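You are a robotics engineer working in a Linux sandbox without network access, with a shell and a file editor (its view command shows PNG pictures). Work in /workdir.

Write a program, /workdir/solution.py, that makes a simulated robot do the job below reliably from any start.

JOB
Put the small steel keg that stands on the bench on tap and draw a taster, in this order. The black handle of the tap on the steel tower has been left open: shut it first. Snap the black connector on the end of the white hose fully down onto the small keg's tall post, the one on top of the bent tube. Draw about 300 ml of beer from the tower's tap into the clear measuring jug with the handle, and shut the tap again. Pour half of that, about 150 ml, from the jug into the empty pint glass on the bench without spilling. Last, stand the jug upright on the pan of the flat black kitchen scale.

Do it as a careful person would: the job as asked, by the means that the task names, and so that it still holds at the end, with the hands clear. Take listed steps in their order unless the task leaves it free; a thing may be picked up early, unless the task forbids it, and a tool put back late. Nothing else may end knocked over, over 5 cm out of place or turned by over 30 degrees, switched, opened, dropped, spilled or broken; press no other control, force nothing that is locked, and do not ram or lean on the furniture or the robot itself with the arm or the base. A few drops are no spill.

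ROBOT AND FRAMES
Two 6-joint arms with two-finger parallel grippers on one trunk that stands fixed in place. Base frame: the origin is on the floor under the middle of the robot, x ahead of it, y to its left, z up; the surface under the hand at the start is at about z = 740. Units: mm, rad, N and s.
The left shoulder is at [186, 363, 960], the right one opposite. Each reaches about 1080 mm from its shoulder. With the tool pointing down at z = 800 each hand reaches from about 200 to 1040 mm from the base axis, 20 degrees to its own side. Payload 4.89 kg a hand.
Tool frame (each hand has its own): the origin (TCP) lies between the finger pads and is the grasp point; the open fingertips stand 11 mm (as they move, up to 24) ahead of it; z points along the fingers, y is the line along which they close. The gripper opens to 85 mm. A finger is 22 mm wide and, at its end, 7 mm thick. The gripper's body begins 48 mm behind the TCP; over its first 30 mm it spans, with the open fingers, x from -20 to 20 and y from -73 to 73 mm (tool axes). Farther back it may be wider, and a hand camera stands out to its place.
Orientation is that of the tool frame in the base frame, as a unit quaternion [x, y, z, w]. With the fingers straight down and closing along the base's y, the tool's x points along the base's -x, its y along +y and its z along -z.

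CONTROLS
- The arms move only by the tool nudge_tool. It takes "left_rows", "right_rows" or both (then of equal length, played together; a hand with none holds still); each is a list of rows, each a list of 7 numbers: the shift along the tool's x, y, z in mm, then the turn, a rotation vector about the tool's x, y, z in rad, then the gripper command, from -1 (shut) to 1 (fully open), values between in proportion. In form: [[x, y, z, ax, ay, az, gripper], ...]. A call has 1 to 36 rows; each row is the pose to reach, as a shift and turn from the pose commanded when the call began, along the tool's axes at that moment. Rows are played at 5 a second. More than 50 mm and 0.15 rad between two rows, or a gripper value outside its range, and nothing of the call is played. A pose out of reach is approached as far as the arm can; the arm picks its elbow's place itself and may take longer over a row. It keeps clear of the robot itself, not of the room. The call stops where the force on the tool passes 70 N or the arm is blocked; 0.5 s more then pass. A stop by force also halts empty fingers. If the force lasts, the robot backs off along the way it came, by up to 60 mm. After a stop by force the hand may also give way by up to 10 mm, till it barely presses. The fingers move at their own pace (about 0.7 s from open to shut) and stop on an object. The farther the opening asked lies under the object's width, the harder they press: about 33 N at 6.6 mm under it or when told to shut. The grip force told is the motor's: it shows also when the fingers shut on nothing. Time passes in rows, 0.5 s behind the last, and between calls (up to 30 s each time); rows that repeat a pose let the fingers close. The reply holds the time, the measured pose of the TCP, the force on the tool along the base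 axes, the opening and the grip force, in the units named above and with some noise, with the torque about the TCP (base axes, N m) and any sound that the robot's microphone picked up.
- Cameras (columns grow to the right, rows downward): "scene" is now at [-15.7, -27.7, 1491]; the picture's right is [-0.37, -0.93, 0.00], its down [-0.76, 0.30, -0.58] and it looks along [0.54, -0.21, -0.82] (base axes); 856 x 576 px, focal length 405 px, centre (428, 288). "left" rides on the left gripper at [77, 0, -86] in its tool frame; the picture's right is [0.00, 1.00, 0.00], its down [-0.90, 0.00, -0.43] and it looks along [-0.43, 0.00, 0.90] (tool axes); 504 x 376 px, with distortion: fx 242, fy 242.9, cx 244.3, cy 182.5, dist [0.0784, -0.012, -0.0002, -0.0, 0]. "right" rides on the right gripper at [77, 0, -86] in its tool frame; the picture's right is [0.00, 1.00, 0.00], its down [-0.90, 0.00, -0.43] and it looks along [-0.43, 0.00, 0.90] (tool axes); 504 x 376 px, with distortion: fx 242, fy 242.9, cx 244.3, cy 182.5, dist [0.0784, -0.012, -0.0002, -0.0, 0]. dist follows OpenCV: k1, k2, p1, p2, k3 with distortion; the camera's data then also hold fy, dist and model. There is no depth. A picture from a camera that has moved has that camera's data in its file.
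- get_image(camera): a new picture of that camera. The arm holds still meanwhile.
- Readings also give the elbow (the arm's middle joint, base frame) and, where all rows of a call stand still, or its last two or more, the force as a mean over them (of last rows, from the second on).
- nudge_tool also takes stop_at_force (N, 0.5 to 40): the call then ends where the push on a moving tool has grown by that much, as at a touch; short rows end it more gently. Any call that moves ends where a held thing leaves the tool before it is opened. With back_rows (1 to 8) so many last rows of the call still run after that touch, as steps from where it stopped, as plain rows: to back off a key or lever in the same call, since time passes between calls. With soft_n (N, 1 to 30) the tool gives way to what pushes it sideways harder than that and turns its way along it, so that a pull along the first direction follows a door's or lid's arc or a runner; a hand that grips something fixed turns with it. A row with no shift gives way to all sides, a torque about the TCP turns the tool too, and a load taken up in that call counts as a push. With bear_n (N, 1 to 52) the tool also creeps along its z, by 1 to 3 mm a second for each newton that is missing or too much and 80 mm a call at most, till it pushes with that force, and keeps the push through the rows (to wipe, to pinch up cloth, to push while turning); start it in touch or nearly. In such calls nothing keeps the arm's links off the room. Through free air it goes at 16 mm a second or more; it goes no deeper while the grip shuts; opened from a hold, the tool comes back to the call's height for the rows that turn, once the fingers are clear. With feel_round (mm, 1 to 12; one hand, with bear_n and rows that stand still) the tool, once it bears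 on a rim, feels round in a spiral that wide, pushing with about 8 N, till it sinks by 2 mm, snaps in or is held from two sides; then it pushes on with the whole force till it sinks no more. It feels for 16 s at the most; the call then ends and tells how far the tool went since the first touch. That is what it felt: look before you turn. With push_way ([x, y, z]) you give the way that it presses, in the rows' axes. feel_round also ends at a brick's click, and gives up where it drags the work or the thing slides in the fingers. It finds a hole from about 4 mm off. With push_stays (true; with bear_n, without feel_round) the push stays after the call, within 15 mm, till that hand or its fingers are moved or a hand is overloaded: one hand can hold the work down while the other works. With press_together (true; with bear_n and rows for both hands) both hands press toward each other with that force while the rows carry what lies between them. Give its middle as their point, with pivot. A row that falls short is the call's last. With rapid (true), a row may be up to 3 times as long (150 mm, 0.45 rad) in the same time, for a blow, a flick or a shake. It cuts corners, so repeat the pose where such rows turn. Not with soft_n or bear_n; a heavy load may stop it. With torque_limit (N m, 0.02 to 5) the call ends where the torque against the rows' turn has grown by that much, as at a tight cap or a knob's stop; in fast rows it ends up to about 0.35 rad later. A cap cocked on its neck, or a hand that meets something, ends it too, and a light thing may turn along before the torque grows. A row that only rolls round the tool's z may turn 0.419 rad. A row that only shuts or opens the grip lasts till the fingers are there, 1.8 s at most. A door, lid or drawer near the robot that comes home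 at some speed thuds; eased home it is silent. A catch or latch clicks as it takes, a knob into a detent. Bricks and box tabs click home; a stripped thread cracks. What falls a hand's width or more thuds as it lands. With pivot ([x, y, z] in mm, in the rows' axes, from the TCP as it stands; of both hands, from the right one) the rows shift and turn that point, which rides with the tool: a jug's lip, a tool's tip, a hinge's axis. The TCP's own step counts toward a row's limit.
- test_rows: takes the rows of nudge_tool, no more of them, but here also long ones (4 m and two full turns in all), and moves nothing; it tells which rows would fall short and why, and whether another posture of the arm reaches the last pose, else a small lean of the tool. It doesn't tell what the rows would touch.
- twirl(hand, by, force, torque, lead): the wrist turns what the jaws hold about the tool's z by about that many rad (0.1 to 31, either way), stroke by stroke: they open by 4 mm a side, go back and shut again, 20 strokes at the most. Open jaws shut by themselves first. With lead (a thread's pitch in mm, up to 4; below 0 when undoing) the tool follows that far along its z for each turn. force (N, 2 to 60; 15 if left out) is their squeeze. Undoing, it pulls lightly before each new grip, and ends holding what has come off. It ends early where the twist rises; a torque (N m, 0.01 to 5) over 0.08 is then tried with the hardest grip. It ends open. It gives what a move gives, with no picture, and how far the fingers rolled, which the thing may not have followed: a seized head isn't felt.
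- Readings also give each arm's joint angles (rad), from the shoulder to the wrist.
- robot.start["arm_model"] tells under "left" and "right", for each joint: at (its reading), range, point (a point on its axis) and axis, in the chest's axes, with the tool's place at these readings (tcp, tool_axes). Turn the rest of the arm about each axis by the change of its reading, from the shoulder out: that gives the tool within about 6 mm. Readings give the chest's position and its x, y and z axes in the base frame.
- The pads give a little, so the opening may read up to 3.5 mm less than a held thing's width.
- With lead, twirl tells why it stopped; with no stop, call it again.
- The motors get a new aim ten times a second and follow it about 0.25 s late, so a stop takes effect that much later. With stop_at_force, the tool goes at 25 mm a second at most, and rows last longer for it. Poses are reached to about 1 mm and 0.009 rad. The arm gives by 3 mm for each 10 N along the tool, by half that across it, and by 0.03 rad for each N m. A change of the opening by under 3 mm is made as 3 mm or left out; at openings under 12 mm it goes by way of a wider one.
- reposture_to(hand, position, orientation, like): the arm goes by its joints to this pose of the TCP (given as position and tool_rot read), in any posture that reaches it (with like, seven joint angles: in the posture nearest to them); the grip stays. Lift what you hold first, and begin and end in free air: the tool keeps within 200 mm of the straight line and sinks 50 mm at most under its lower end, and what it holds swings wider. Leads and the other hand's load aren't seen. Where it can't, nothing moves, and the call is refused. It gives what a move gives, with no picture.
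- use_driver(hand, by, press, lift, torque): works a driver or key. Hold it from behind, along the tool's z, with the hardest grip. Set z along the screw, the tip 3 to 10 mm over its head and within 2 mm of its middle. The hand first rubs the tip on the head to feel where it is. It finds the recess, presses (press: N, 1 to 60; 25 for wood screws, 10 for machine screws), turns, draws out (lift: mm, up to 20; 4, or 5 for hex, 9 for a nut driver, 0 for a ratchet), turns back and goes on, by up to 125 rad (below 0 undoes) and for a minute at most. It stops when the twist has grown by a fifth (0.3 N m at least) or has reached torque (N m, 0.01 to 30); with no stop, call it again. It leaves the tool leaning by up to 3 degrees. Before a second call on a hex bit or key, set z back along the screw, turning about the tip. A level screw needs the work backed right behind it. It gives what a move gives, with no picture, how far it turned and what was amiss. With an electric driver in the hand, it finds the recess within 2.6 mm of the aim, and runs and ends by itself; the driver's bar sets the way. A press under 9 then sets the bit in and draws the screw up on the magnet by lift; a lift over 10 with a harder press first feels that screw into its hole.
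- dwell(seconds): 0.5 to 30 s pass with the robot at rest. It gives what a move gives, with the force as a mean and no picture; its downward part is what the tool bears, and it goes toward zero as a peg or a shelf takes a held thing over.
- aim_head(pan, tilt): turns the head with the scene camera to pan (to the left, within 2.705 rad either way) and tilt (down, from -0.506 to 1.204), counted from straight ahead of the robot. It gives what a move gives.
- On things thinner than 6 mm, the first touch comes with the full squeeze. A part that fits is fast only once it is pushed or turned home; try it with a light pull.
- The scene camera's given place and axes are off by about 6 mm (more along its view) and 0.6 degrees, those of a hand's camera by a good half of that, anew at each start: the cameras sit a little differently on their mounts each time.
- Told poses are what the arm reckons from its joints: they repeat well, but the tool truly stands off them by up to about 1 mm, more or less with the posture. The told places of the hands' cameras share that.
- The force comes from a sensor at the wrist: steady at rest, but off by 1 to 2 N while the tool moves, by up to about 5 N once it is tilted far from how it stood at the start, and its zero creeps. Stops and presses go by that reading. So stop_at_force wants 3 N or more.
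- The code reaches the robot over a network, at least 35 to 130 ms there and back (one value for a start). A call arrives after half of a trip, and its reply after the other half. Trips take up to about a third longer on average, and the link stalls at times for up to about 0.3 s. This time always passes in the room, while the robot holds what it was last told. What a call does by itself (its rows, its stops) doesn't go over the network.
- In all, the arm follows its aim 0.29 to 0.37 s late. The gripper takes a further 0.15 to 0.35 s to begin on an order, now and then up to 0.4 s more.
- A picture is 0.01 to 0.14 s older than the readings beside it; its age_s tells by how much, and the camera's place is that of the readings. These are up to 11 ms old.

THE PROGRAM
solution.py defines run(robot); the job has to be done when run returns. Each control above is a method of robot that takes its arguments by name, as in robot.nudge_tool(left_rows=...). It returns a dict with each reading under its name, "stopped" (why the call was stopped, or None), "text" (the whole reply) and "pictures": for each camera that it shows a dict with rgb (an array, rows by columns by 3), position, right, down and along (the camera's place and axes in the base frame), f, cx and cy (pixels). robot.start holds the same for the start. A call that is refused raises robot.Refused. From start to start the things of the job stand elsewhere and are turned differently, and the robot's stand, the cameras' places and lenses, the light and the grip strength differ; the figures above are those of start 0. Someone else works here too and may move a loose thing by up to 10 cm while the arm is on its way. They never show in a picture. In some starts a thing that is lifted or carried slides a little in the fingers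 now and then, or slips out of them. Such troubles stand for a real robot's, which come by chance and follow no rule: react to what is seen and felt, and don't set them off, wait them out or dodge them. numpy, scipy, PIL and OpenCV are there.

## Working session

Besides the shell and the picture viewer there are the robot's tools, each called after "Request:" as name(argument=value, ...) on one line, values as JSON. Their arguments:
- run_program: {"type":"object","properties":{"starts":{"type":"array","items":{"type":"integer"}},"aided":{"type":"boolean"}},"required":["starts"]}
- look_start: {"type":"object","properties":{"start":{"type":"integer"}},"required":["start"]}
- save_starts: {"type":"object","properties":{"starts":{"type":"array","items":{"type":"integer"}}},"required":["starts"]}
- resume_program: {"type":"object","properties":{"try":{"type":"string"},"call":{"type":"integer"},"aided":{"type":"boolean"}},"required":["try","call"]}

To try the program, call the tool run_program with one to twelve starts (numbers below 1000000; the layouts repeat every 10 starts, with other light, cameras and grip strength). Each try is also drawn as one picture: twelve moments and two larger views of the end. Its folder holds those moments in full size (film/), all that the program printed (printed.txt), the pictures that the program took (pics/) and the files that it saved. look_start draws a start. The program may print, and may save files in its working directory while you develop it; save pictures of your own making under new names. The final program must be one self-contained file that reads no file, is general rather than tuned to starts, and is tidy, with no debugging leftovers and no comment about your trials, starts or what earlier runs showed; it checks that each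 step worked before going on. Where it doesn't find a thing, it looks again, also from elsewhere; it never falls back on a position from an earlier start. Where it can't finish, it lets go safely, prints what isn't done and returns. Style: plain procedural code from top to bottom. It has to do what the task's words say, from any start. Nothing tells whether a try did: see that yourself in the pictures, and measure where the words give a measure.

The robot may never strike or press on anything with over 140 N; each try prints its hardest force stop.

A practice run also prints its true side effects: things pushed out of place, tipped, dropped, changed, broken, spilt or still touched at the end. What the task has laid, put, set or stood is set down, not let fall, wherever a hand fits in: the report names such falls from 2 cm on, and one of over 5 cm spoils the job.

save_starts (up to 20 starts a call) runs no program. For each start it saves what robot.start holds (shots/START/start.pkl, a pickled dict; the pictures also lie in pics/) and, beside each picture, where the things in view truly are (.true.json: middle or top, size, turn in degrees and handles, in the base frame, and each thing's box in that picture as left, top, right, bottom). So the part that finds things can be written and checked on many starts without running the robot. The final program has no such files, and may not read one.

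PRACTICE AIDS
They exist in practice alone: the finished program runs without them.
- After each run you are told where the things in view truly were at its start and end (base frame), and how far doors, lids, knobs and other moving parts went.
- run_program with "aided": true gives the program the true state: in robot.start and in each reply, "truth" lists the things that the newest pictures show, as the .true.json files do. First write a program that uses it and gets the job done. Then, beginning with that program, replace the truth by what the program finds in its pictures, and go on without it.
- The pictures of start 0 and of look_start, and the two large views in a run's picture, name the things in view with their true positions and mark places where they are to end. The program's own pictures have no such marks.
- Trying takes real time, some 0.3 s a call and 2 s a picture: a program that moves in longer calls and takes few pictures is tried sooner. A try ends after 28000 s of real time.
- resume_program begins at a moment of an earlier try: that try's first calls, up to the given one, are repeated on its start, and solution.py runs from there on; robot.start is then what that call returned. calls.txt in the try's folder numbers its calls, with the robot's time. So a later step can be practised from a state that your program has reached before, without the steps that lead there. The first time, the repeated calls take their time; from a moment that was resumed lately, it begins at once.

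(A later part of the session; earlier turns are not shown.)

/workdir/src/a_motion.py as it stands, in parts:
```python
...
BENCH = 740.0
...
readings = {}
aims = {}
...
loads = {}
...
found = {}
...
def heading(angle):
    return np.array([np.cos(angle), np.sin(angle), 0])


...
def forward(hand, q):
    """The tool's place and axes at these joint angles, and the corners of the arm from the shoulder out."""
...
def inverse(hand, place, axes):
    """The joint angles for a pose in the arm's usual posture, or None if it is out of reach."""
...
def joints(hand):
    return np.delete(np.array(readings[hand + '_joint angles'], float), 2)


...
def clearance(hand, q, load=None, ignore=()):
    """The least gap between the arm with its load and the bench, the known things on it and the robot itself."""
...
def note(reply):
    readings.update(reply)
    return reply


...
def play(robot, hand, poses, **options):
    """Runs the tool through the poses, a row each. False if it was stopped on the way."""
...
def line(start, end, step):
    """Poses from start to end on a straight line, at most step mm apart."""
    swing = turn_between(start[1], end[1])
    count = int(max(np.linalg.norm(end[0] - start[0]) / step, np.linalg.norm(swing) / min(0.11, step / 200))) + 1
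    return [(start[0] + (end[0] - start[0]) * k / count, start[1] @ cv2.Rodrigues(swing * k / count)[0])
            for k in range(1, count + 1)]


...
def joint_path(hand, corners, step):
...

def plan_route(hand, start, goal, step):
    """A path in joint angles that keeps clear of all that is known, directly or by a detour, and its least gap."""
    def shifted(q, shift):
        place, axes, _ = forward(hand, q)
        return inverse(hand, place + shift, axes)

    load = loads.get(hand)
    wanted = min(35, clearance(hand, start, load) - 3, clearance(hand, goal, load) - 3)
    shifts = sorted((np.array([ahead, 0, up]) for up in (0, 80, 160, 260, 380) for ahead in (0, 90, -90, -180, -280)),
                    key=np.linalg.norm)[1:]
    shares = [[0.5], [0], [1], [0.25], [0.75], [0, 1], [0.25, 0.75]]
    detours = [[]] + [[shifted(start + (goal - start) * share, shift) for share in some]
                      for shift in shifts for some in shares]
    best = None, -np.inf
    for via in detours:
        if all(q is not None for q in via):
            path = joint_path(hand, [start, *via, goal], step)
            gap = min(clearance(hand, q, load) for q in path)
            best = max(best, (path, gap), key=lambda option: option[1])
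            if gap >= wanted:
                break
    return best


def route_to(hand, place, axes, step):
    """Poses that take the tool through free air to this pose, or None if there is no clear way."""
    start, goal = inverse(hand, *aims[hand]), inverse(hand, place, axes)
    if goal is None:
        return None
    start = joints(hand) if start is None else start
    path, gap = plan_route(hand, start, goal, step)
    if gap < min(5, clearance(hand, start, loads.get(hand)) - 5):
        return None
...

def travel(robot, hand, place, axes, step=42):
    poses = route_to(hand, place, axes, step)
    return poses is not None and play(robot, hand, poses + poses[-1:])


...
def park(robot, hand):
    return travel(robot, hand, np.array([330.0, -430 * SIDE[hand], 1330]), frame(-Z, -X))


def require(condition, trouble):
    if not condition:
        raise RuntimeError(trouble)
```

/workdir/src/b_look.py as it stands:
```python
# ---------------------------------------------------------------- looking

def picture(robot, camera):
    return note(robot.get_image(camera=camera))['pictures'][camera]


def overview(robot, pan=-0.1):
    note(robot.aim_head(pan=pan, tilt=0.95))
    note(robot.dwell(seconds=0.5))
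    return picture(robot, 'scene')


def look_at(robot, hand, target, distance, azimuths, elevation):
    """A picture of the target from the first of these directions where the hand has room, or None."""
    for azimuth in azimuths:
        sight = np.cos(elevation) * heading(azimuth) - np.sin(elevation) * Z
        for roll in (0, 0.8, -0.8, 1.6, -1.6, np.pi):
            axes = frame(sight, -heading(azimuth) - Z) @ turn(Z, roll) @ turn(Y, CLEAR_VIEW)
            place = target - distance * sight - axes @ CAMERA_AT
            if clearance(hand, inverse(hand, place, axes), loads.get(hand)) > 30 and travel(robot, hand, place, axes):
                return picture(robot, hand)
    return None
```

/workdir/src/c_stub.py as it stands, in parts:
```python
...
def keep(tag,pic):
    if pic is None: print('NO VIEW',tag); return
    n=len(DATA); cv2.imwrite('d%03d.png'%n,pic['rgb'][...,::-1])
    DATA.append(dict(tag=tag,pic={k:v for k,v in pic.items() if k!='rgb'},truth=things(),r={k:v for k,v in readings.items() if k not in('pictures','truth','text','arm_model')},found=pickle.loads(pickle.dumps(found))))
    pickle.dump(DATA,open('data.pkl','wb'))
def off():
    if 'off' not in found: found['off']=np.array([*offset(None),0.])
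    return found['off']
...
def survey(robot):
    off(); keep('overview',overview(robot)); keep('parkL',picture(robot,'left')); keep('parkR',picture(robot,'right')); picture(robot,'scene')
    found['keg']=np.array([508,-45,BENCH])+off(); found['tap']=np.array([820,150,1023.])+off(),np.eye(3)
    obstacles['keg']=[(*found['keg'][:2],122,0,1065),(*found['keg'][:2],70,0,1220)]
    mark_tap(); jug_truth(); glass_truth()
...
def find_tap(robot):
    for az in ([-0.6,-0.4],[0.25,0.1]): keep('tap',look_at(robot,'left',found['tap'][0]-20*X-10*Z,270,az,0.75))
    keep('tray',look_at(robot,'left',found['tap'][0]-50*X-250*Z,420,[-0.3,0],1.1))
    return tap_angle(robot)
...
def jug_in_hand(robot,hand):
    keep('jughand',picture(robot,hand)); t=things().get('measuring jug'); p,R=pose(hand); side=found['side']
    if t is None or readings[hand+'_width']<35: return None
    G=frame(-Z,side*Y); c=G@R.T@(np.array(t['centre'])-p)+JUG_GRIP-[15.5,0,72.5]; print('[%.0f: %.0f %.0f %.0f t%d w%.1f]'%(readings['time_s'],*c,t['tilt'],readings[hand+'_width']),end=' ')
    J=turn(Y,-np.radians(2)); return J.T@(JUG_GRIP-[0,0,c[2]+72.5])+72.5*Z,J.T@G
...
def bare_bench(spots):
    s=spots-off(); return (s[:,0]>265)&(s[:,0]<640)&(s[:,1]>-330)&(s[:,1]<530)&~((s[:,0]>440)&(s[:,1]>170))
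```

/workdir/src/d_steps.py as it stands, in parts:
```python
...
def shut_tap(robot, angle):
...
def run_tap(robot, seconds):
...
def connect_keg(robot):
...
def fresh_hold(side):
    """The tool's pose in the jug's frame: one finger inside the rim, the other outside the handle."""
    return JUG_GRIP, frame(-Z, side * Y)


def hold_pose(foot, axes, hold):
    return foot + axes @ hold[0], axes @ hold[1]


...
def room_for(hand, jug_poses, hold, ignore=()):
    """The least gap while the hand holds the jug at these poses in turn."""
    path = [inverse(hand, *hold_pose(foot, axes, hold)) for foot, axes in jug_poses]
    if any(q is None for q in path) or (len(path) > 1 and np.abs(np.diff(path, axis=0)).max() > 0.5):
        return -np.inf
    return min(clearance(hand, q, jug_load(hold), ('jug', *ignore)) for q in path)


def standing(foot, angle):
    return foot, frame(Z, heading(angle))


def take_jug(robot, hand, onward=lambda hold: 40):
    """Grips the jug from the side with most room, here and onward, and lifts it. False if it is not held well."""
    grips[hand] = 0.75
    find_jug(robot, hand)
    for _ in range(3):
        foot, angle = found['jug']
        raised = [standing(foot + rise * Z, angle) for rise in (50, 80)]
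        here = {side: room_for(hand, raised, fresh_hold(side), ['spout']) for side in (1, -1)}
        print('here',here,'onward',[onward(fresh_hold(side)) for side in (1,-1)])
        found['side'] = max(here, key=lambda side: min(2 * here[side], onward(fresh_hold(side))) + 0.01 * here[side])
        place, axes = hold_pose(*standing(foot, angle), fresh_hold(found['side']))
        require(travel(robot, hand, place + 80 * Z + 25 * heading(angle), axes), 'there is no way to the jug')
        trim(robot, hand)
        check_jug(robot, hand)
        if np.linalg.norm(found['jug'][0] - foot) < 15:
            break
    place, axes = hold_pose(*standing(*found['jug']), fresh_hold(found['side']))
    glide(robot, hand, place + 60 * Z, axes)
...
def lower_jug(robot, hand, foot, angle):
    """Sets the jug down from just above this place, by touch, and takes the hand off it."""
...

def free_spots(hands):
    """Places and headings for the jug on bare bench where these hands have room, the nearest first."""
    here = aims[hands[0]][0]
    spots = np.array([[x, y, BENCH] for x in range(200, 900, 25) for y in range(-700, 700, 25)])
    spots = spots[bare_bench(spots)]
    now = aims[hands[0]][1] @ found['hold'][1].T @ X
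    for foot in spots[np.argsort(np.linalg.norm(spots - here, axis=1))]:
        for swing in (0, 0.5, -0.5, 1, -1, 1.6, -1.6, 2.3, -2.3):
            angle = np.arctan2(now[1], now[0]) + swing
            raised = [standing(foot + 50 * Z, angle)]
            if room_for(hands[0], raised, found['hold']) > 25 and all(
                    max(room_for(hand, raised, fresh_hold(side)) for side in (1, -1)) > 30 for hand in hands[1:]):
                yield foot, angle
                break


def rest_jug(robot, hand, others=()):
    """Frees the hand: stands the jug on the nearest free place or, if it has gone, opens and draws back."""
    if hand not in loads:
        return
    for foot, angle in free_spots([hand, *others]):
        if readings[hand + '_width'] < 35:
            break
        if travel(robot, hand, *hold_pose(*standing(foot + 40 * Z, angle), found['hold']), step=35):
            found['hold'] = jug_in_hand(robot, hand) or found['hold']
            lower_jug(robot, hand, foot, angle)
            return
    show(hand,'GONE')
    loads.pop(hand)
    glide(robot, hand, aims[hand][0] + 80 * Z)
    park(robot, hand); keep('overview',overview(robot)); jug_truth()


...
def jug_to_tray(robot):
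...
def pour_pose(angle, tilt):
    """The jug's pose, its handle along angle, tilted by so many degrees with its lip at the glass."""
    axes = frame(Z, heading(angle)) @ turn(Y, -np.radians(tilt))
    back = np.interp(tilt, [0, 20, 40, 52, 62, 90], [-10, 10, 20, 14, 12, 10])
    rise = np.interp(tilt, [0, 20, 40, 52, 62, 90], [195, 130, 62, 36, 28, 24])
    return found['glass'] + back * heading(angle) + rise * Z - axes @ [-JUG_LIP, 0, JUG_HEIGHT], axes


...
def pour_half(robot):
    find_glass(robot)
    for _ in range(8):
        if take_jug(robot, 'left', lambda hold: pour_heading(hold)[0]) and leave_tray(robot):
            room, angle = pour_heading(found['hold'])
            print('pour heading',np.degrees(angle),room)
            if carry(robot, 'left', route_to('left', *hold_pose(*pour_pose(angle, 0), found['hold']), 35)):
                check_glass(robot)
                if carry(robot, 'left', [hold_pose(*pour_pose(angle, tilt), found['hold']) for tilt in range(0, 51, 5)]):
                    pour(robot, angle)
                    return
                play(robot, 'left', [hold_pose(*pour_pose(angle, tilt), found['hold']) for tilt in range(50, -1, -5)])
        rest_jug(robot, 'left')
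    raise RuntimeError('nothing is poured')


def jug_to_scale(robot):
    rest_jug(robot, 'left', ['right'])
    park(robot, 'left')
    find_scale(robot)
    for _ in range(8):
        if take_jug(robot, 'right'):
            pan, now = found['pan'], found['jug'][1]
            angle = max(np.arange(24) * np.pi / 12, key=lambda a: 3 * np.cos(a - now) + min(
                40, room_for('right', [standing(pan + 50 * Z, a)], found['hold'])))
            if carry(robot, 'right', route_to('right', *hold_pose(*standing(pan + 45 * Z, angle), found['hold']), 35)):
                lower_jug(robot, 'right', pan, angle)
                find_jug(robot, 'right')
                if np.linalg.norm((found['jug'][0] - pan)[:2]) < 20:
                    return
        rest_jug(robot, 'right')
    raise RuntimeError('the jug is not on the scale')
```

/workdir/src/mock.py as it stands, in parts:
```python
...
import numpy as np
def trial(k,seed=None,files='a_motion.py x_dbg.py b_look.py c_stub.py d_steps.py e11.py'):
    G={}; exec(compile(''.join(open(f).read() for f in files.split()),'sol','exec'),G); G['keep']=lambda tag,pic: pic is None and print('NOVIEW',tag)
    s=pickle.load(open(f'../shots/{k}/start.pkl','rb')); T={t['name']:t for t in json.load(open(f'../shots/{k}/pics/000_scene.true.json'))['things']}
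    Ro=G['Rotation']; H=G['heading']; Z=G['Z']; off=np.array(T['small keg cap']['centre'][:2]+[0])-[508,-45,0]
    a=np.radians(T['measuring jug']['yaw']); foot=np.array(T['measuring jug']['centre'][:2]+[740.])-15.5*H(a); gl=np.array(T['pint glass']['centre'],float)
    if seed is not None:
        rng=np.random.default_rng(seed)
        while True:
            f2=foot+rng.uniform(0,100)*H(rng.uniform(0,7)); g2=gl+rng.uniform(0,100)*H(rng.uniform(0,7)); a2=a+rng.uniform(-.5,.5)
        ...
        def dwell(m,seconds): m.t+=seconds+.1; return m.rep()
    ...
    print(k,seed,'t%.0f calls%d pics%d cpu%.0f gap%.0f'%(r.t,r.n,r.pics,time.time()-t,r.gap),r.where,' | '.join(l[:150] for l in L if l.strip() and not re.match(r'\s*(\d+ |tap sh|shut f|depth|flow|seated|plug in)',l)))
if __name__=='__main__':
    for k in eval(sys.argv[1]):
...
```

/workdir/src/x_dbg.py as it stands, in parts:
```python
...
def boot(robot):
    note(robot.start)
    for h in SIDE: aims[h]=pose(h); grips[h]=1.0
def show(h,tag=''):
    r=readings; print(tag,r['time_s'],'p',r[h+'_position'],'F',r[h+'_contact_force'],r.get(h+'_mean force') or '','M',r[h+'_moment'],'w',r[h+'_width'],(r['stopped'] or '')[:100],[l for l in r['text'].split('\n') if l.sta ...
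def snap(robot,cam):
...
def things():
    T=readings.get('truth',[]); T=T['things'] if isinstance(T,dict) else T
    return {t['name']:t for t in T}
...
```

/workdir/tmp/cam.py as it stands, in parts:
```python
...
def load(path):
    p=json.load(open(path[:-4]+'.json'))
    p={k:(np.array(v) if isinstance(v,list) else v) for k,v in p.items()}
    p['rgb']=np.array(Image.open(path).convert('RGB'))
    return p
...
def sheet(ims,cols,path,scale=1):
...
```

```bash
cd /workdir/src; python3 - <<'EOF'
s=open('a_motion.py').read()
old=s[s.index("    load = loads.get(hand)\n    wanted"):s.index("def travel(")]
new='''    def margins(q):
        gap, place = clearance(hand, q, loads.get(hand)), forward(hand, q)[0]
        return gap - min(35, *(room - 3 + 0.25 * np.linalg.norm(place - end) for end, room in ends)), gap

    ends = [(forward(hand, q)[0], clearance(hand, q, loads.get(hand))) for q in (start, goal)]
    shifts = sorted((np.array([ahead, 0, up]) for up in (0, 80, 160, 260, 380) for ahead in (0, 90, -90, -180, -280)),
                    key=np.linalg.norm)[1:]
    shares = [[0.5], [0], [1], [0.25], [0.75], [0, 1], [0.25, 0.75]]
    detours = [[]] + [[shifted(start + (goal - start) * share, shift) for share in some]
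                      for shift in shifts for some in shares]
    best, most = None, -np.inf
    for via in detours:
        if all(q is not None for q in via):
            path = joint_path(hand, [start, *via, goal], step)
            spare, gap = np.min([margins(q) for q in path], axis=0)
            if spare > most and gap > min(8, ends[0][1] - 4, ends[1][1] - 4):
                best, most = path, spare
            if most >= 0:
                break
    return best


def route_to(hand, place, axes, step):
    """Poses that take the tool through free air to this pose, or None if there is no clear way."""
    start, goal = inverse(hand, *aims[hand]), inverse(hand, place, axes)
    if clearance(hand, goal, loads.get(hand)) < -5:
        return None
    path = plan_route(hand, joints(hand) if start is None else start, goal, step)
    if path is None:
        return None
    poses = [forward(hand, q)[:2] for q in path]
    return line(aims[hand], poses[0], 48) + poses[1:]


'''
s=s.replace(old,new).replace("directly or by a detour, and its least gap.","directly or by a detour, or None.")
open('a_motion.py','w').write(s)
s=open('d_steps.py').read()
s=s.replace('''        raised = [standing(foot + rise * Z, angle) for rise in (50, 80)]
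        here = {side: room_for(hand, raised, fresh_hold(side), ['spout']) for side in (1, -1)}
        print('here',here,'onward',[onward(fresh_hold(side)) for side in (1,-1)])
''','''        here = {side: room_to_grip(hand, foot, angle, side) for side in (1, -1)}
        print('here %.0f %.0f'%tuple(here.values()),'onward %.0f %.0f'%tuple([onward(fresh_hold(side)) for side in (1,-1)]))
''')
s=s.replace('''def take_jug(''','''def room_to_grip(hand, foot, angle, side):
    place, axes = hold_pose(*standing(foot, angle), fresh_hold(side))
    return min(clearance(hand, inverse(hand, place + shift, axes), None, ['jug'])
               for shift in (0 * Z, 80 * Z + 25 * heading(angle)))


def take_jug(''')
old=s[s.index("def free_spots"):s.index("    show(hand,'GONE')")]
new='''def free_spots(hand, near, taker):
    """Places and headings on bare bench where the hand can stand the jug and the taker can grip it, nearest first."""
    spots = np.array([[x, y, BENCH] for x in range(200, 900, 25) for y in range(-700, 700, 25)])
    spots = spots[bare_bench(spots)]
    now = aims[hand][1] @ found['hold'][1].T @ X
    for foot in spots[np.argsort(np.linalg.norm(spots - near, axis=1))]:
        for swing in (0, 0.5, -0.5, 1, -1, 1.6, -1.6, 2.3, -2.3):
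            angle = np.arctan2(now[1], now[0]) + swing
            if (room_for(hand, [standing(foot + 50 * Z, angle)], found['hold']) > 35
                    and max(room_to_grip(taker, foot, angle, side) for side in (1, -1)) > 35):
                yield foot, angle
                break


def rest_jug(robot, hand, near=None, taker=None):
    """Frees the hand: stands the jug on the nearest free place or, if it has gone, opens and draws back."""
    if hand not in loads:
        return
    for foot, angle in free_spots(hand, aims[hand][0] if near is None else near, taker or hand):
        if readings[hand + '_width'] < 35:
            break
        if travel(robot, hand, *hold_pose(*standing(foot + 40 * Z, angle), found['hold']), step=35):
            found['hold'] = jug_in_hand(robot, hand) or found['hold']
            lower_jug(robot, hand, foot, angle)
            print('rested',foot,round(np.degrees(angle)))
            return
'''
s=s.replace(old,new)
s=s.replace("rest_jug(robot, 'left', ['right'])","rest_jug(robot, 'left', np.array([250, 100, BENCH]), 'right')")
s=s.replace("print('pour heading',np.degrees(angle),room)","print('pour heading %.0f room %.0f'%(np.degrees(angle),room))")
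open('d_steps.py','w').write(s)
EOF
python3 mock.py 'range(10)' 2>&1 | cut -c1-600
```

```text
0 None t311 calls125 pics59 cpu18 gap21 ('left', array([ 670.,  102., 1035.]), array([ 0.8, -0.4, -0.5])) here 48 77 onward 40 40 | tray heading 140.0 | here 15 -4 onward 31 43 | pour heading 330 room 31 | rested [275. 100. 740.] -122 | here 38 38 onward 40 40
1 None t308 calls123 pics56 cpu13 gap20 ('right', array([  87., -138.,  899.]), array([-0.,  0., -1.])) here 66 36 onward 40 40 | tray heading 160.0 | here 16 16 onward 55 55 | pour heading 190 room 56 | rested [275.  75. 740.] -113 | here 40 40 onward 40 40
2 None t275 calls116 pics53 cpu11 gap14 ('left', array([666., 286., 890.]), array([ 0., -0., -1.])) here 71 71 onward 40 40 | tray heading 130.0 | here 14 -7 onward 26 36 | pour heading 110 room 30 | rested [275. 100. 740.] 110 | here 27 27 onward 40 40
3 None t246 calls101 pics48 cpu61 gap19 ('left', array([745., 260., 976.]), array([ 0., -0., -1.])) here 87 87 onward 40 40 | tray heading 130.0 | here 14 -7 onward 30 14 | pour heading 300 room 23 | !!IK left [ 780.   -0. 1070.] None [ 0.37  0.96  0.37  1.31  1.59 -2.24] | !!IK left [ 780.   -0. 1090.] None [ 0.37  0.96  0.37  1.31  1.59 -2.24] | !!IK left [ 780.   -0. 1110.] None [ 0.37  0.96  0.37  1.31  1.59 -2.24] | !!IK left [ 780.   -0. 1130.] None [ 0.37  0.96  0.37  1.31  1.59 -2.24] | !!IK left [ 780.   -0. 1130.] None [ 0.37  0.96  0.37  1.31  1.59 -2.24] | !!IK left [ 780.   16. 11
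4 None t273 calls115 pics53 cpu8 gap17 ('right', array([ 288., -380.,  856.]), array([ 0., -0., -1.])) here 39 39 onward 40 40 | tray heading 160.0 | here 16 16 onward 49 69 | pour heading 150 room 53 | rested [275. 100. 740.] 150 | here 33 -inf onward 40 40
5 None t297 calls121 pics57 cpu14 gap21 ('left', array([ 698.,  225., 1035.]), array([ 0.9,  0.2, -0.5])) here 87 87 onward 40 40 | tray heading 150.0 | here 16 9 onward 26 32 | pour heading 10 room 26 | rested [325. 100. 740.] -122 | here 51 57 onward 40 40
6 None t287 calls119 pics54 cpu12 gap15 ('left', array([666., 286., 890.]), array([ 0., -0., -1.])) here 76 76 onward 40 40 | tray heading 130.0 | here 14 -7 onward 24 39 | pour heading 110 room 29 | rested [275. 100. 740.] 110 | here 27 27 onward 40 40
7 None t270 calls114 pics52 cpu7 gap21 ('left', array([ 423.,  273., 1035.]), array([-0.8,  0.4, -0.5])) here 30 30 onward 40 40 | tray heading 160.0 | here 16 16 onward 48 71 | pour heading 150 room 52 | rested [325. 100. 740.] 150 | here 58 -inf onward 40 40
8 None t279 calls115 pics52 cpu6 gap21 ('left', array([ 660.,  490., 1035.]), array([-0.2,  0.9, -0.5])) here 13 28 onward 40 40 | tray heading 170.0 | here 17 17 onward 44 62 | pour heading 100 room 47 | rested [325. 100. 740.] 100 | here 39 39 onward 40 40
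9 None t309 calls123 pics55 cpu12 gap21 ('left', array([ 341.,  521., 1035.]), array([-0.7,  0.4, -0.5])) here 45 45 onward 40 40 | tray heading 160.0 | here 16 16 onward 63 63 | pour heading 150 room 53 | rested [275. 100. 740.] 242 | here 35 35 onward 40 40
```

```bash
cd /workdir/src; python3 - <<'EOF'
s=open('a_motion.py').read()
old=s[s.index("def plan_route"):s.index("def route_to(")]
new='''def plan_route(hand, start, goal, step):
    """The shortest path in joint angles, direct or by a detour, that keeps clear of all that is known, or None."""
    def shifted(share, shift):
        place, axes, _ = forward(hand, start + (goal - start) * share)
        return inverse(hand, place + shift, axes)

    def length(via):
        places = [forward(hand, q)[0] for q in (start, *via, goal)]
        return np.linalg.norm(np.diff(places, axis=0), axis=1).sum() if via else 0

    def spare(q):
        gap, place = clearance(hand, q, loads.get(hand)), forward(hand, q)[0]
        if gap < min(8, *(room - 4 for _, room in ends)):
            return -np.inf
        return gap - min(35, *(room - 3 + 0.25 * np.linalg.norm(place - end) for end, room in ends))

    ends = [(forward(hand, q)[0], clearance(hand, q, loads.get(hand))) for q in (start, goal)]
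    shifts = [np.array([ahead, aside, up]) for up in (0, 80, 160, 260, 380) for ahead, aside in
              ((0, 0), (90, 0), (-90, 0), (-170, 0), (-280, 0), (0, 130), (0, -130), (-130, 150), (-130, -150))]
    shares = [[0.5], [0], [1], [0.25], [0.75], [0, 1], [0.25, 0.75]]
    detours = [[]] + [[shifted(share, shift) for share in some] for shift in shifts[1:] for some in shares]
    best, most = None, -np.inf
    for via in sorted((via for via in detours if all(q is not None for q in via)), key=length):
        path = joint_path(hand, [start, *via, goal], step)
        if all(spare(q) > most for q in path[2::3] + path[::3] + path[1::3]):
            best, most = path, min(map(spare, path))
            if most >= 0:
                break
    return best


'''
s=s.replace(old,new)
open('a_motion.py','w').write(s)
EOF
python3 mock.py 'range(10)' 2>&1 | cut -c1-400
```

```text
0 None t302 calls124 pics58 cpu12 gap21 ('left', array([ 670.,  102., 1035.]), array([ 0.8, -0.4, -0.5])) here 48 77 onward 40 40 | tray heading 140.0 | here 15 -4 onward 31 43 | pour heading 330 room 31 | rested [275. 100. 740.] -122 | here 38 38 onward 40 40
1 None t308 calls124 pics57 cpu8 gap21 ('left', array([ 325.,  481., 1035.]), array([-0.9, -0.2, -0.5])) here 66 36 onward 40 40 | tray heading 160.0 | here 16 16 onward 55 55 | pour heading 190 room 56 | rested [275.  75. 740.] -113 | here 40 40 onward 40 40
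2 None t270 calls115 pics52 cpu10 gap14 ('left', array([666., 286., 890.]), array([ 0., -0., -1.])) here 71 71 onward 40 40 | tray heading 130.0 | here 14 -7 onward 26 36 | pour heading 110 room 30 | rested [275. 100. 740.] 110 | here 27 27 onward 40 40
3 None t304 calls123 pics57 cpu11 gap18 ('left', array([736., 280., 933.]), array([ 0., -0., -1.])) here 87 87 onward 40 40 | tray heading 130.0 | here 14 -7 onward 30 14 | pour heading 300 room 23 | rested [375. 100. 740.] -117 | here 50 50 onward 40 40
4 None t274 calls115 pics53 cpu8 gap17 ('right', array([ 288., -380.,  856.]), array([ 0., -0., -1.])) here 39 39 onward 40 40 | tray heading 160.0 | here 16 16 onward 49 69 | pour heading 150 room 53 | rested [275. 100. 740.] 150 | here 33 -inf onward 40 40
5 None t284 calls118 pics54 cpu10 gap21 ('left', array([ 698.,  225., 1035.]), array([ 0.9,  0.2, -0.5])) here 87 87 onward 40 40 | tray heading 150.0 | here 16 9 onward 26 32 | pour heading 10 room 26 | rested [325. 100. 740.] -122 | here 51 57 onward 40 40
6 None t283 calls119 pics54 cpu11 gap15 ('left', array([666., 286., 890.]), array([ 0., -0., -1.])) here 76 76 onward 40 40 | tray heading 130.0 | here 14 -7 onward 24 39 | pour heading 110 room 29 | rested [275. 100. 740.] 110 | here 27 27 onward 40 40
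7 None t269 calls114 pics52 cpu7 gap21 ('left', array([ 423.,  273., 1035.]), array([-0.7,  0.4, -0.5])) here 30 30 onward 40 40 | tray heading 160.0 | here 16 16 onward 48 71 | pour heading 150 room 52 | rested [325. 100. 740.] 150 | here 58 -inf onward 40 40
8 None t277 calls115 pics52 cpu8 gap21 ('left', array([ 660.,  490., 1035.]), array([-0.2,  0.9, -0.5])) here 13 28 onward 40 40 | tray heading 170.0 | here 17 17 onward 44 62 | pour heading 100 room 47 | rested [325. 100. 740.] 100 | here 39 39 onward 40 40
9 None t307 calls124 pics56 cpu9 gap21 ('left', array([ 341.,  521., 1035.]), array([-0.8,  0.4, -0.5])) here 45 45 onward 40 40 | tray heading 160.0 | here 16 16 onward 63 63 | pour heading 150 room 53 | rested [275. 100. 740.] 242 | here 35 35 onward 40 40
```

```bash
cd /workdir/src; ./mk.sh a_motion.py x_dbg.py b_look.py c_stub.py d_steps.py e11.py
```

```text
(no output)
```

Request:
run_program(starts=[5,3], aided=true)

```text
start 5: the program ran to its end; ended at 352 s after 217 calls; force stops 0; side effects: none; picture: runs/020_start5/film.png
truly, at the start (base frame, mm): tap handle middle [838.0, 200.0, 1074.0], turned to 32.0 degrees (shut 0.0, open 32.0); small keg beer post middle [530.0, -20.0, 1194.0], turned to 0.0 degrees (shut 0.0, open 180.0); measuring jug middle [323.0, 135.0, 812.0], turned 150.0 degrees; pint glass middle [586.0, 205.0, 815.0], turned 0.0 degrees; kitchen scale pan top [408.0, -420.0, 758.0], turned -90.0 degrees; small keg clamp swing bolt middle [557.0, -41.0, 1057.0], turned to 0.1 degrees (shut 0.0, open 95.0); small keg clamp middle [542.0, 5.0, 1057.0], turned -98.0 degrees; small keg gas post middle [566.0, 18.0, 1081.0], turned to 0.0 degrees (shut 0.0, open 180.0); small keg clamp wing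 nut middle [588.0, -46.0, 1057.0], turned to 4.8 degrees (shut 0.0, open 2520.0); small keg clamp jaw middle [580.0, 2.0, 1057.0], turned to -0.2 degrees (shut 0.0, open 115.0); small keg cap middle [558.0, 5.0, 983.0], turned 0.0 degrees
truly, at the end (base frame, mm): tap handle middle [870.0, 200.0, 1083.0], turned to 0.0 degrees (shut 0.0, open 32.0); small keg beer post middle [530.0, -20.0, 1194.0], turned to 0.0 degrees (shut 0.0, open 180.0); measuring jug middle [401.0, -435.0, 830.0], turned -120.0 degrees; pint glass middle [586.0, 205.0, 815.0], turned 0.0 degrees; kitchen scale pan top [408.0, -420.0, 758.0], turned -90.0 degrees
truly, parts that move: tap handle turns from 0 (shut) to 32 (open) degrees: 32 at the start, -0 to 32 on the way, 0 at the end; small keg beer post turns from 0 (shut) to 180 (open) degrees: 0 at the start, 0 to 0 on the way, 0 at the end; small keg clamp swing bolt turns from 0 (shut) to 95 (open) degrees: 0.1 at the start, 0.1 to 0.2 on the way, 0.2 at the end; small keg gas post turns from 0 (shut) to 180 (open) degrees: 0 at the start, 0 to 0 on the way, 0 at the end; small keg clamp wing nut turns from 0 (shut) to 2520 (open) degrees: 4.8 at the start, 4.8 to 5.3 on the way, 5.3 at the end; small keg clamp jaw turns from 0 (shut) to 115 (open) degrees: -0.2 at the start, -0.2 to -0.2 on the way, -0.2 at the end; regulator knob turns from 0 (shut) to 300 (open) degrees: 0 at the start, 0 to 0 on the way, 0 at the end; gas shut-off lever turns from 0 (shut) to 90 (open) degrees: 0 at the start, 0 to 0 on the way, 0 at the end
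tap shift [-0.   -0.28 -0.  ] 18.7
shut force [-10.3   1.1   0.2]
touch 79.9 p [437.3, -200.7, 761.5] F [-0.3, 0.1, 0.3] [-0.48, -0.02, -0.07] M [-0.01, -0.09, -0.01] w 47.3 stopped in row 10 (right hand): the force on the tool changed by as much as was asked; the commanded 
grip 83.1 p [437.3, -200.6, 764.8] F [0.4, 0.8, -0.2] [0.38, 0.66, -0.18] M [-0.07, 0.01, -0.03] w 26.9  
plug in hand [-4.28 -0.39 11.44] 26.9
feel 107.5 p [535.8, -22.8, 1187.5] F [1.8, 1.6, -0.9] [-0.43, 1.15, 4.06] M [0.0, -0.05, 1.04] w 25.2 stopped in row 10 (right hand): it sank and bears again, or is held from two sides; the commanded po ['heard: snap']
depth 38.01320179951304
seated [ 479.  -71. 1200.]
here 87 87 onward 40 40
[135: 1 -1 -0 t1 w49.9] tray heading 150.0
[139: 1 -0 -0 t2 w49.7] [142: 2 -1 -1 t3 w49.7] [144: 1 -0 -1 t3 w49.7] set 147.2 p [741.9, 249.8, 870.7] F [-0.1, -0.3, 1.2] [-0.26, 0.53, 2.27] M [-0.02, -0.06, 0.01] w 49.7 stopped in row 7 (left hand): the force on the tool changed by as much as was asked; the commanded p 
tap shift [0.   0.06 0.  ] 18.7
flow time 8.900000000000006
here 20 11 onward 26 32
[210: 3 -0 -2 t2 w48.7] [211: 3 0 -2 t2 w48.7] pour heading 10 room 26
[215: 2 -1 -2 t2 w48.7] [219: 3 -0 -3 t1 w48.7] [222: 2 -0 -2 t49 w48.7] 
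56 [-6.5  -6.28 -6.25]
58 226.3 [-5.5  -5.35 -5.25 -5.18 -5.14]
60 231.5 [-5.   -5.03 -4.91 -4.85 -4.83]
62 236.7 [-4.3  -4.44 -4.32 -4.26 -4.2 ]
64 241.9 [-4.2  -4.15 -4.06 -3.98 -3.95]
66 247.0 [-3.5  -3.32 -3.19 -3.15 -3.07]
68 252.2 [-3.   -3.21 -3.16 -3.09 -3.13]
70 257.3 [-2.9  -3.01 -2.93 -2.91 -2.85]
72 262.5 [-2.6  -2.45 -2.34 -2.39 -2.34]
74 267.6 [-2.7  -2.78 -2.74 -2.68 -2.65]
[272: 3 0 -3 t73 w48.7] [276: 2 -0 -2 t0 w48.7] [283: 2 -0 -3 t0 w48.7] set 287.9 p [281.5, 32.2, 854.0] F [0.1, 0.4, -3.0] [-1.1, -0.54, -2.65] M [-0.23, 0.12, 0.01] w 48.7 stopped in row 8 (left hand): the force on the tool changed by as much as was asked; the commanded p 
rested [325. 100. 740.] -122
here 61 65 onward 40 40
[324: 2 1 -1 t1 w49.2] [327: 3 1 -1 t1 w49.2] [330: 3 -0 -1 t1 w49.2] [332: 3 0 -1 t1 w49.2] set 336.6 p [369.3, -489.0, 870.1] F [-0.6, 0.1, -2.5] [-0.5, -0.22, 0.32] M [-0.15, -0.02, -0.02] w 49.2 stopped in row 6 (right hand): the force on the tool changed by as much as was asked; the commanded

start 3: the program ran to its end; ended at 367 s after 225 calls; force stops 0; side effects: none; picture: runs/020_start3/film.png
truly, at the start (base frame, mm): tap handle middle [888.0, 100.0, 1074.0], turned to 32.0 degrees (shut 0.0, open 32.0); small keg beer post middle [580.0, -120.0, 1194.0], turned to 0.0 degrees (shut 0.0, open 180.0); measuring jug middle [363.0, 298.0, 812.0], turned 36.0 degrees; pint glass middle [709.0, 122.0, 815.0], turned -29.0 degrees; kitchen scale pan top [458.0, -520.0, 758.0], turned -90.0 degrees; small keg clamp middle [592.0, -95.0, 1057.0], turned -98.0 degrees; small keg clamp swing bolt middle [607.0, -141.0, 1057.0], turned to 0.1 degrees (shut 0.0, open 95.0); small keg gas post middle [616.0, -82.0, 1081.0],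 turned to 0.0 degrees (shut 0.0, open 180.0); small keg clamp wing nut middle [638.0, -146.0, 1057.0], turned to 4.8 degrees (shut 0.0, open 2520.0); small keg clamp jaw middle [630.0, -98.0, 1057.0], turned to -0.2 degrees (shut 0.0, open 115.0); small keg cap middle [608.0, -95.0, 983.0], turned 0.0 degrees
truly, at the end (base frame, mm): tap handle middle [920.0, 100.0, 1083.0], turned to 0.0 degrees (shut 0.0, open 32.0); small keg beer post middle [580.0, -120.0, 1194.0], turned to 0.0 degrees (shut 0.0, open 180.0); measuring jug middle [448.0, -536.0, 830.0], turned -120.0 degrees; pint glass middle [709.0, 122.0, 815.0], turned -29.0 degrees; kitchen scale pan top [458.0, -520.0, 758.0], turned -90.0 degrees; black beer disconnect middle [561.0, -128.0, 1213.0], turned -164.0 degrees; black beer disconnect collar middle [579.0, -121.0, 1200.0], slid to -0.0 (shut 0.0, open 4.0)
truly, parts that move: tap handle turns from 0 (shut) to 32 (open) degrees: 32 at the start, -0 to 32 on the way, 0 at the end; small keg beer post turns from 0 (shut) to 180 (open) degrees: 0 at the start, 0 to 0 on the way, 0 at the end; small keg clamp swing bolt turns from 0 (shut) to 95 (open) degrees: 0.1 at the start, 0.1 to 0.2 on the way, 0.2 at the end; small keg gas post turns from 0 (shut) to 180 (open) degrees: 0 at the start, 0 to 0 on the way, -0 at the end; small keg clamp wing nut turns from 0 (shut) to 2520 (open) degrees: 4.8 at the start, 4.8 to 5.3 on the way, 5.3 at the end; small keg clamp jaw turns from 0 (shut) to 115 (open) degrees: -0.2 at the start, -0.2 to -0.2 on the way, -0.2 at the end; regulator knob turns from 0 (shut) to 300 (open) degrees: 0 at the start, 0 to 0 on the way, 0 at the end; gas shut-off lever turns from 0 (shut) to 90 (open) degrees: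 0 at the start, 0 to 0 on the way, 0 at the end
tap shift [0.   0.18 0.  ] 18.8
shut force [-9.9  0.3  0.3]
touch 78.8 p [487.7, -300.5, 761.3] F [0.0, 0.3, 1.9] [-0.42, -0.04, 0.65] M [-0.04, 0.07, 0.01] w 47.3 stopped in row 10 (right hand): the force on the tool changed by as much as was asked; the commanded 
grip 81.8 p [487.7, -301.1, 764.7] F [0.1, 0.0, 0.0] [-0.04, 0.19, 0.14] M [0.01, 0.04, -0.01] w 26.9  
plug in hand [-3.17  0.61 11.69] 26.9
feel 105.9 p [586.1, -125.7, 1188.5] F [-3.5, 0.8, 5.2] [-2.55, -0.21, 6.21] M [0.14, -0.12, -0.61] w 25.2  ['heard: snap']
depth 35.51359055051041
seated [ 479.  -71. 1200.]
here 87 87 onward 40 40
[136: 2 -0 0 t1 w50.1] tray heading 130.0
[140: 2 -0 -0 t2 w50.1] [143: 0 -0 -0 t3 w50.1] [145: 0 0 -0 t3 w50.1] set 148.2 p [814.8, 180.7, 870.5] F [0.3, 0.0, 0.3] [-0.28, -0.01, 1.77] M [-0.06, 0.02, 0.01] w 49.6 stopped in row 6 (left hand): the force on the tool changed by as much as was asked; the commanded p 
tap shift [0.   0.39 0.  ] 18.8
flow time 9.0
here 19 -13 onward 30 14
[209: 2 -0 -2 t1 w48.7] [211: 2 -0 -2 t1 w48.7] pour heading 300 room 23
[215: 2 -1 -2 t2 w48.7] [218: 3 -1 -2 t1 w48.7] [222: 3 -1 -3 t1 w48.7] [226: 4 -0 -3 t49 w48.7] 
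56 [-4.4  -4.56 -4.47]
58 230.3 [-4.5  -4.36 -4.27 -4.18 -4.12]
60 235.4 [-4.1  -4.   -3.9  -3.83 -3.79]
62 240.4 [-3.7  -3.63 -3.5  -3.43 -3.35]
64 245.5 [-3.2  -3.13 -3.04 -2.95 -2.94]
66 250.5 [-2.4  -2.46 -2.35 -2.27 -2.23]
68 255.6 [-2.   -2.14 -2.04 -2.   -1.98]
70 260.7 [-2.   -2.03 -1.96 -1.91 -1.86]
72 265.9 [-2.1  -1.85 -1.81 -1.78 -1.78]
74 270.9 [-1.8  -1.47 -1.41 -1.39 -1.35]
[275: 3 -1 -3 t74 w48.7] [279: 4 -1 -3 t0 w48.7] [287: 4 0 -3 t0 w48.7] set 291.0 p [338.6, 26.6, 853.5] F [0.0, -0.2, -2.6] [3.36, -1.0, -1.35] M [-0.14, 0.05, 0.03] w 48.7 stopped in row 7 (left hand): the force on the tool changed by as much as was asked; the commanded p 
rested [375. 100. 740.] -117
here 55 55 onward 40 40
[324: 1 -0 1 t1 w50.1] [328: 2 -1 0 t1 w50.1] [331: 2 -0 0 t0 w50.1] [334: 2 -0 -0 t1 w50.1] [337: 2 -1 1 t2 w50.1] [340: 1 -0 -0 t3 w50.1] set 344.4 p [417.1, -589.7, 870.5] F [0.0, -0.1, -1.1] [-0.2, 0.94, 0.82] M [-0.13, 0.11, -0.01] w 49.6 stopped in row 5 (right hand): the force on the tool changed by as much as was asked; the commanded
```

View /workdir/runs/020_start3/film.png

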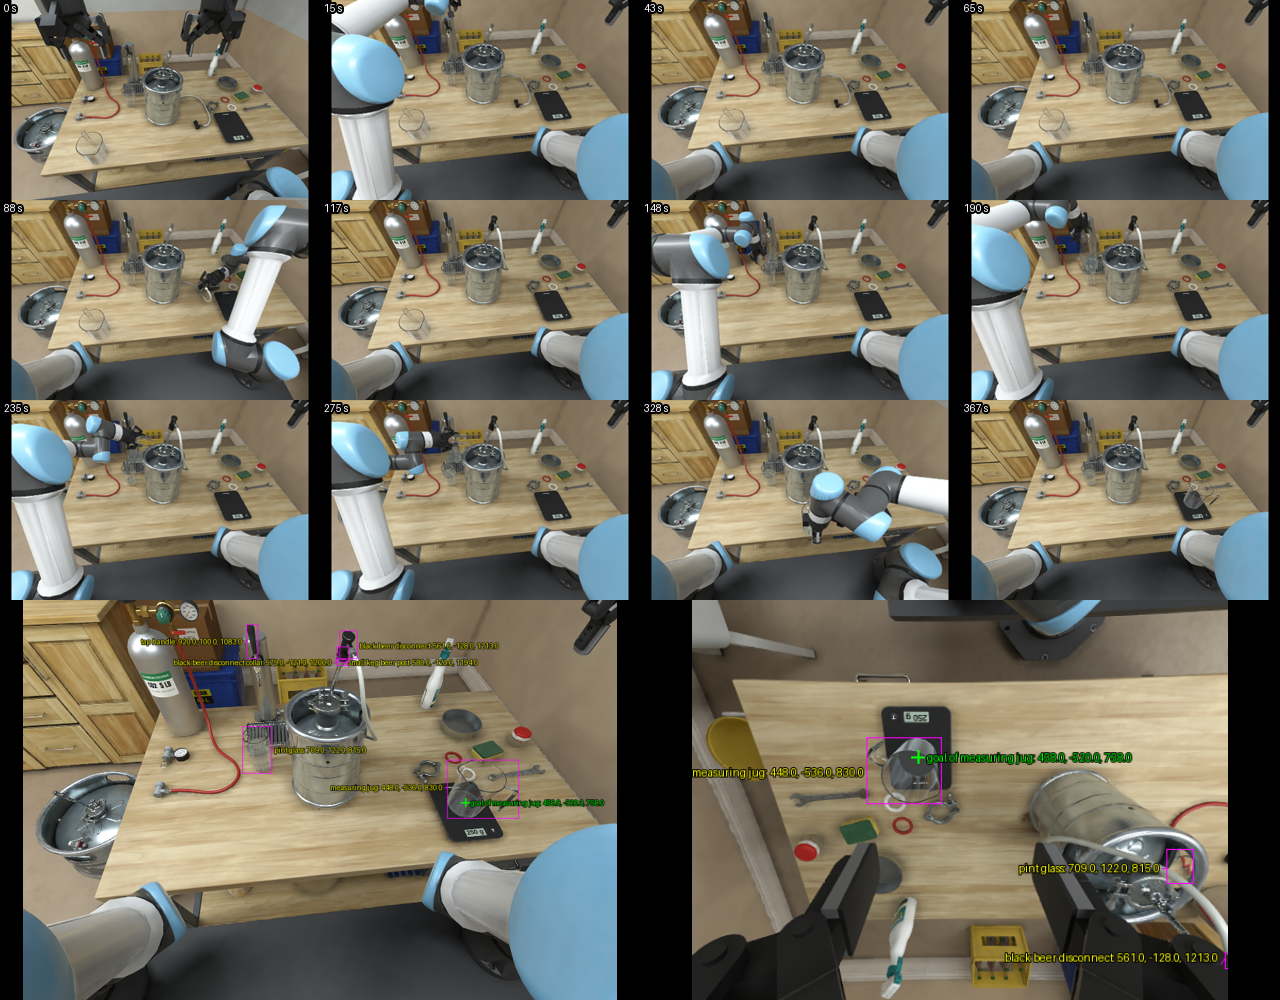

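```bash
cd /workdir/runs/020_start3; ls | head -80 | tr '\n' ' '; python3 -c "
import pickle
D=pickle.load(open('data.pkl','rb')); print([(i,d['tag']) for i,d in enumerate(D)])"
```

```text
calls.txt d000.png d001.png d002.png d003.png d004.png d005.png d006.png d007.png d008.png d009.png d010.png d011.png d012.png d013.png d014.png d015.png d016.png d017.png d018.png d019.png d020.png d021.png d022.png d023.png d024.png d025.png d026.png d027.png d028.png d029.png d030.png d031.png d032.png d033.png d034.png d035.png d036.png d037.png d038.png d039.png d040.png d041.png d042.png d043.png d044.png d045.png d046.png d047.png d048.png d049.png d050.png d051.png d052.png d053.png d054.png data.pkl film film.png pics printed.txt solution.py [(0, 'overview'), (1, 'parkL'), (2, 'parkR'), (3, 'tap'), (4, 'tap'), (5, 'tray'), (6, 'tapangle'), (7, 'tapangle'), (8, 'postfar'), (9, 'postfar'), (10, 'post'), (11, 'post'), (12, 'post'), (13, 'plugscene'), (14, 'plug'), (15, 'plugnear'), (16, 'plughand'), (17, 'seated'), (18, 'overview'), (19, 'jug'), (20, 'jugnear'), (21, 'jughand'), (22, 'jughand'), (23, 'jughand'), (24, 'jughand'), (25, 'jugnear'), (26, 'tapangle'), (27, 'level'), (28, 'glass'), (29, 'jug'), (30, 'jugnear'), (31, 'jughand'), (32, 'jughand'), (33, 'jughand'), (34, 'jughand'), (35, 'jughand'), (36, 'glasshold'), (37, 'glassscene'), (38, 'jughand'), (39, 'jughand'), (40, 'pourscene'), (41, 'jughand'), (42, 'jughand'), (43, 'scale'), (44, 'jug'), (45, 'jugnear'), (46, 'jughand'), (47, 'jughand'), (48, 'jughand'), (49, 'jughand'), (50, 'jughand'), (51, 'jughand'), (52, 'jug'), (53, 'display'), (54, 'overview')]
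```

```bash
cd /workdir/tmp; cat > dat.py <<'EOF'
import pickle,glob,sys
from cam import *
def data(run,tags=None):
    out=[]
    for d in sorted(glob.glob(f'/workdir/runs/{run}*')):
        try: D=pickle.load(open(d+'/data.pkl','rb'))
        except FileNotFoundError: continue
        for i,e in enumerate(D):
            if tags is None or e['tag'] in tags:
                e['pic']={k:(np.array(v) if isinstance(v,(list,tuple)) else v) for k,v in e['pic'].items()}
                e['pic']['rgb']=np.array(Image.open(f'{d}/d{i:03d}.png').convert('RGB')); e['id']=d.split('/')[-1].replace('_start','s')+'.%d'%i; out.append(e)
    return out
def lab(im,t):
    im=np.ascontiguousarray(im).copy(); cv2.putText(im,t,(2,12),0,0.45,(255,255,0)); return im
if __name__=='__main__':
    D=data(sys.argv[1],sys.argv[2].split(',')); 
    if len(sys.argv)>5: D=eval('D[%s]'%sys.argv[5])
    sheet([lab(e['pic']['rgb'],e['id']+' '+e['tag']) for e in D],int(sys.argv[3]),'/workdir/tmp/v.png',float(sys.argv[4])); print(len(D))
EOF
python3 dat.py 020 level,display,glasshold 3 1
```

```text
6
```

View /workdir/tmp/v.png

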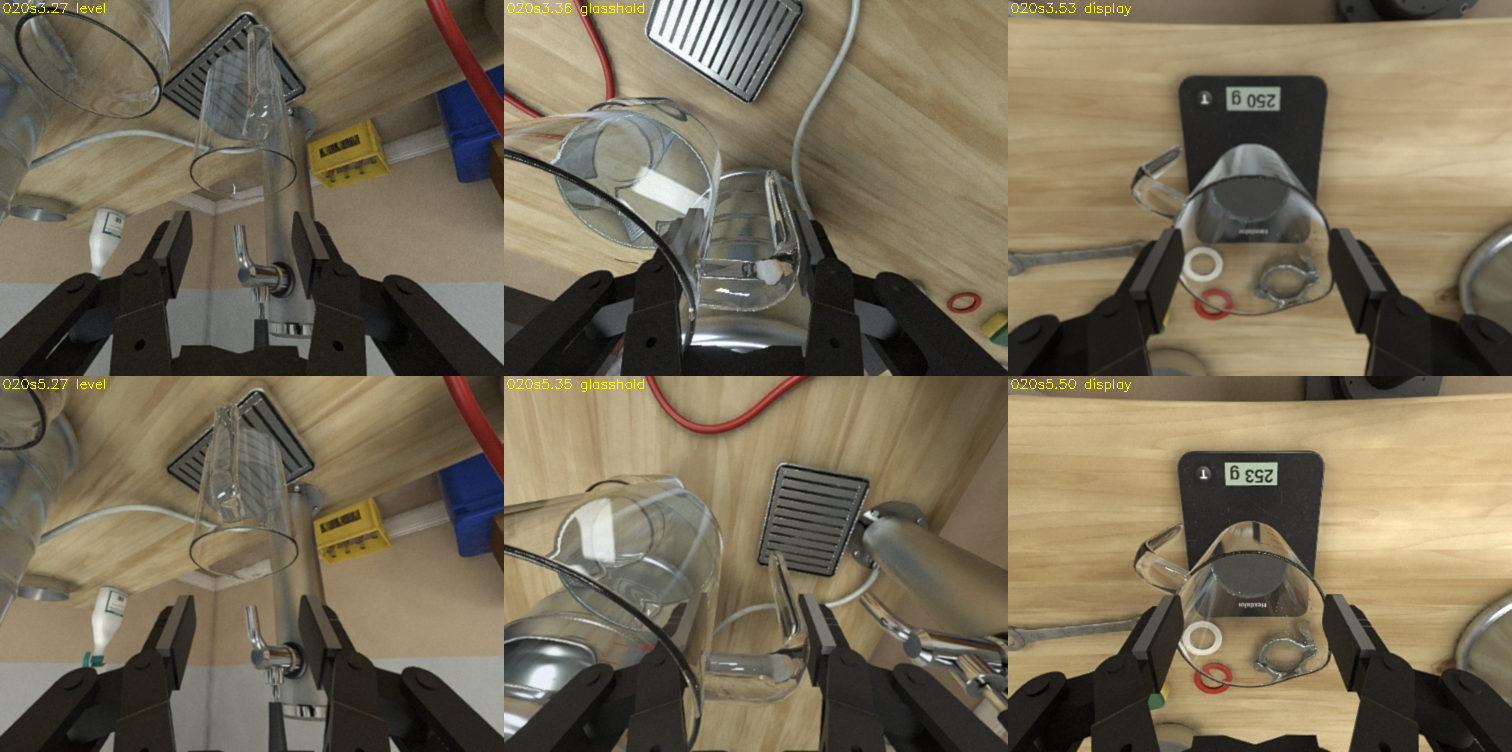

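```bash
cd /workdir/src; cat > e11.py <<'EOF'
def pour(robot,angle):
    def at(t): return hold_pose(*pour_pose(angle,t),found['hold'])
    def F(n):
        out=[readings['left_contact_force'][2]]
        for k in range(n): note(robot.dwell(seconds=0.5)); out.append(readings['left_mean force'][2])
        return np.array(out)
    keep('pourscene',picture(robot,'scene'))
    if found['pour']:
        play(robot,'left',[at(52),at(52)]); print('\n52',F(2))
        for t in range(54,found['pour']+1,2):
            play(robot,'left',[at(t)]); print(t,F(3))
        print(F(8))
        jug_in_hand(robot,'left')
        play(robot,'left',[at(t) for t in range(found['pour']-4,49,-4)])
    play(robot,'left',[at(t) for t in range(50,-1,-5)]); found['hold']=jug_in_hand(robot,'left')
def run(robot):
    boot(robot); off()
    x=int(things()['measuring jug']['centre'][0]); found['pour']={270:0,295:64,391:0,319:0,271:62,302:66,400:0,301:0}.get(x,64)
    try:
        require(park(robot,'left') and park(robot,'right'),'park'); survey(robot)
        shut_tap(robot,find_tap(robot)); park(robot,'left')
        connect_keg(robot); keep('overview',overview(robot))
        jug_to_tray(robot)
        def level(): keep('level',look_at(robot,'left',found['jug'][0]+45*Z,330,[-0.7,-0.4,-1,0],0.75))
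        level()
        if x!=301: run_tap(robot,7.0); level()
        pour_half(robot); jug_to_scale(robot); keep('display',look_at(robot,'right',found['pan']-90*X,300,[0,0.5,-0.5],1.5)); park(robot,'right'); keep('overview',overview(robot))
    except RuntimeError as e: print('FAILED',e); show('left'); show('right')
EOF
python3 - <<'EOF'
s=open('x_dbg.py').read()
s=s.replace("""print(tag,r['time_s'],'p',r[h+'_position'],'F',r[h+'_contact_force'],r.get(h+'_mean force') or '','M',r[h+'_moment'],'w',r[h+'_width'],(r['stopped'] or '')[:100],""","""print(tag,r['time_s'],'p',r[h+'_position'],'F',r[h+'_contact_force'],'w',r[h+'_width'],(r['stopped'] or '')[11:60].replace('the force on the tool',''),""")
open('x_dbg.py','w').write(s)
EOF
python3 mock.py '[0,1]' | cut -c1-300; ./mk.sh a_motion.py x_dbg.py b_look.py c_stub.py d_steps.py e11.py
```

```text
0 None t271 calls114 pics58 cpu11 gap24 ('left', array([ 705.,   81., 1045.]), array([ 0.1, -0.1, -1. ])) here 48 77 onward 40 40 | tray heading 140.0 | here 15 -4 onward 31 43 | pour heading 330 room 31 | rested [275. 100. 740.] -122 | here 38 38 onward 40 40
1 None t304 calls123 pics58 cpu8 gap21 ('left', array([ 325.,  481., 1035.]), array([-0.9, -0.2, -0.5])) here 66 36 onward 40 40 | tray heading 160.0 | here 16 16 onward 55 55 | pour heading 190 room 56 | [0 0 0 0 0 0 0 0 0] | rested [275.  75. 740.] -113 | here 40 40 onward 40 40
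```

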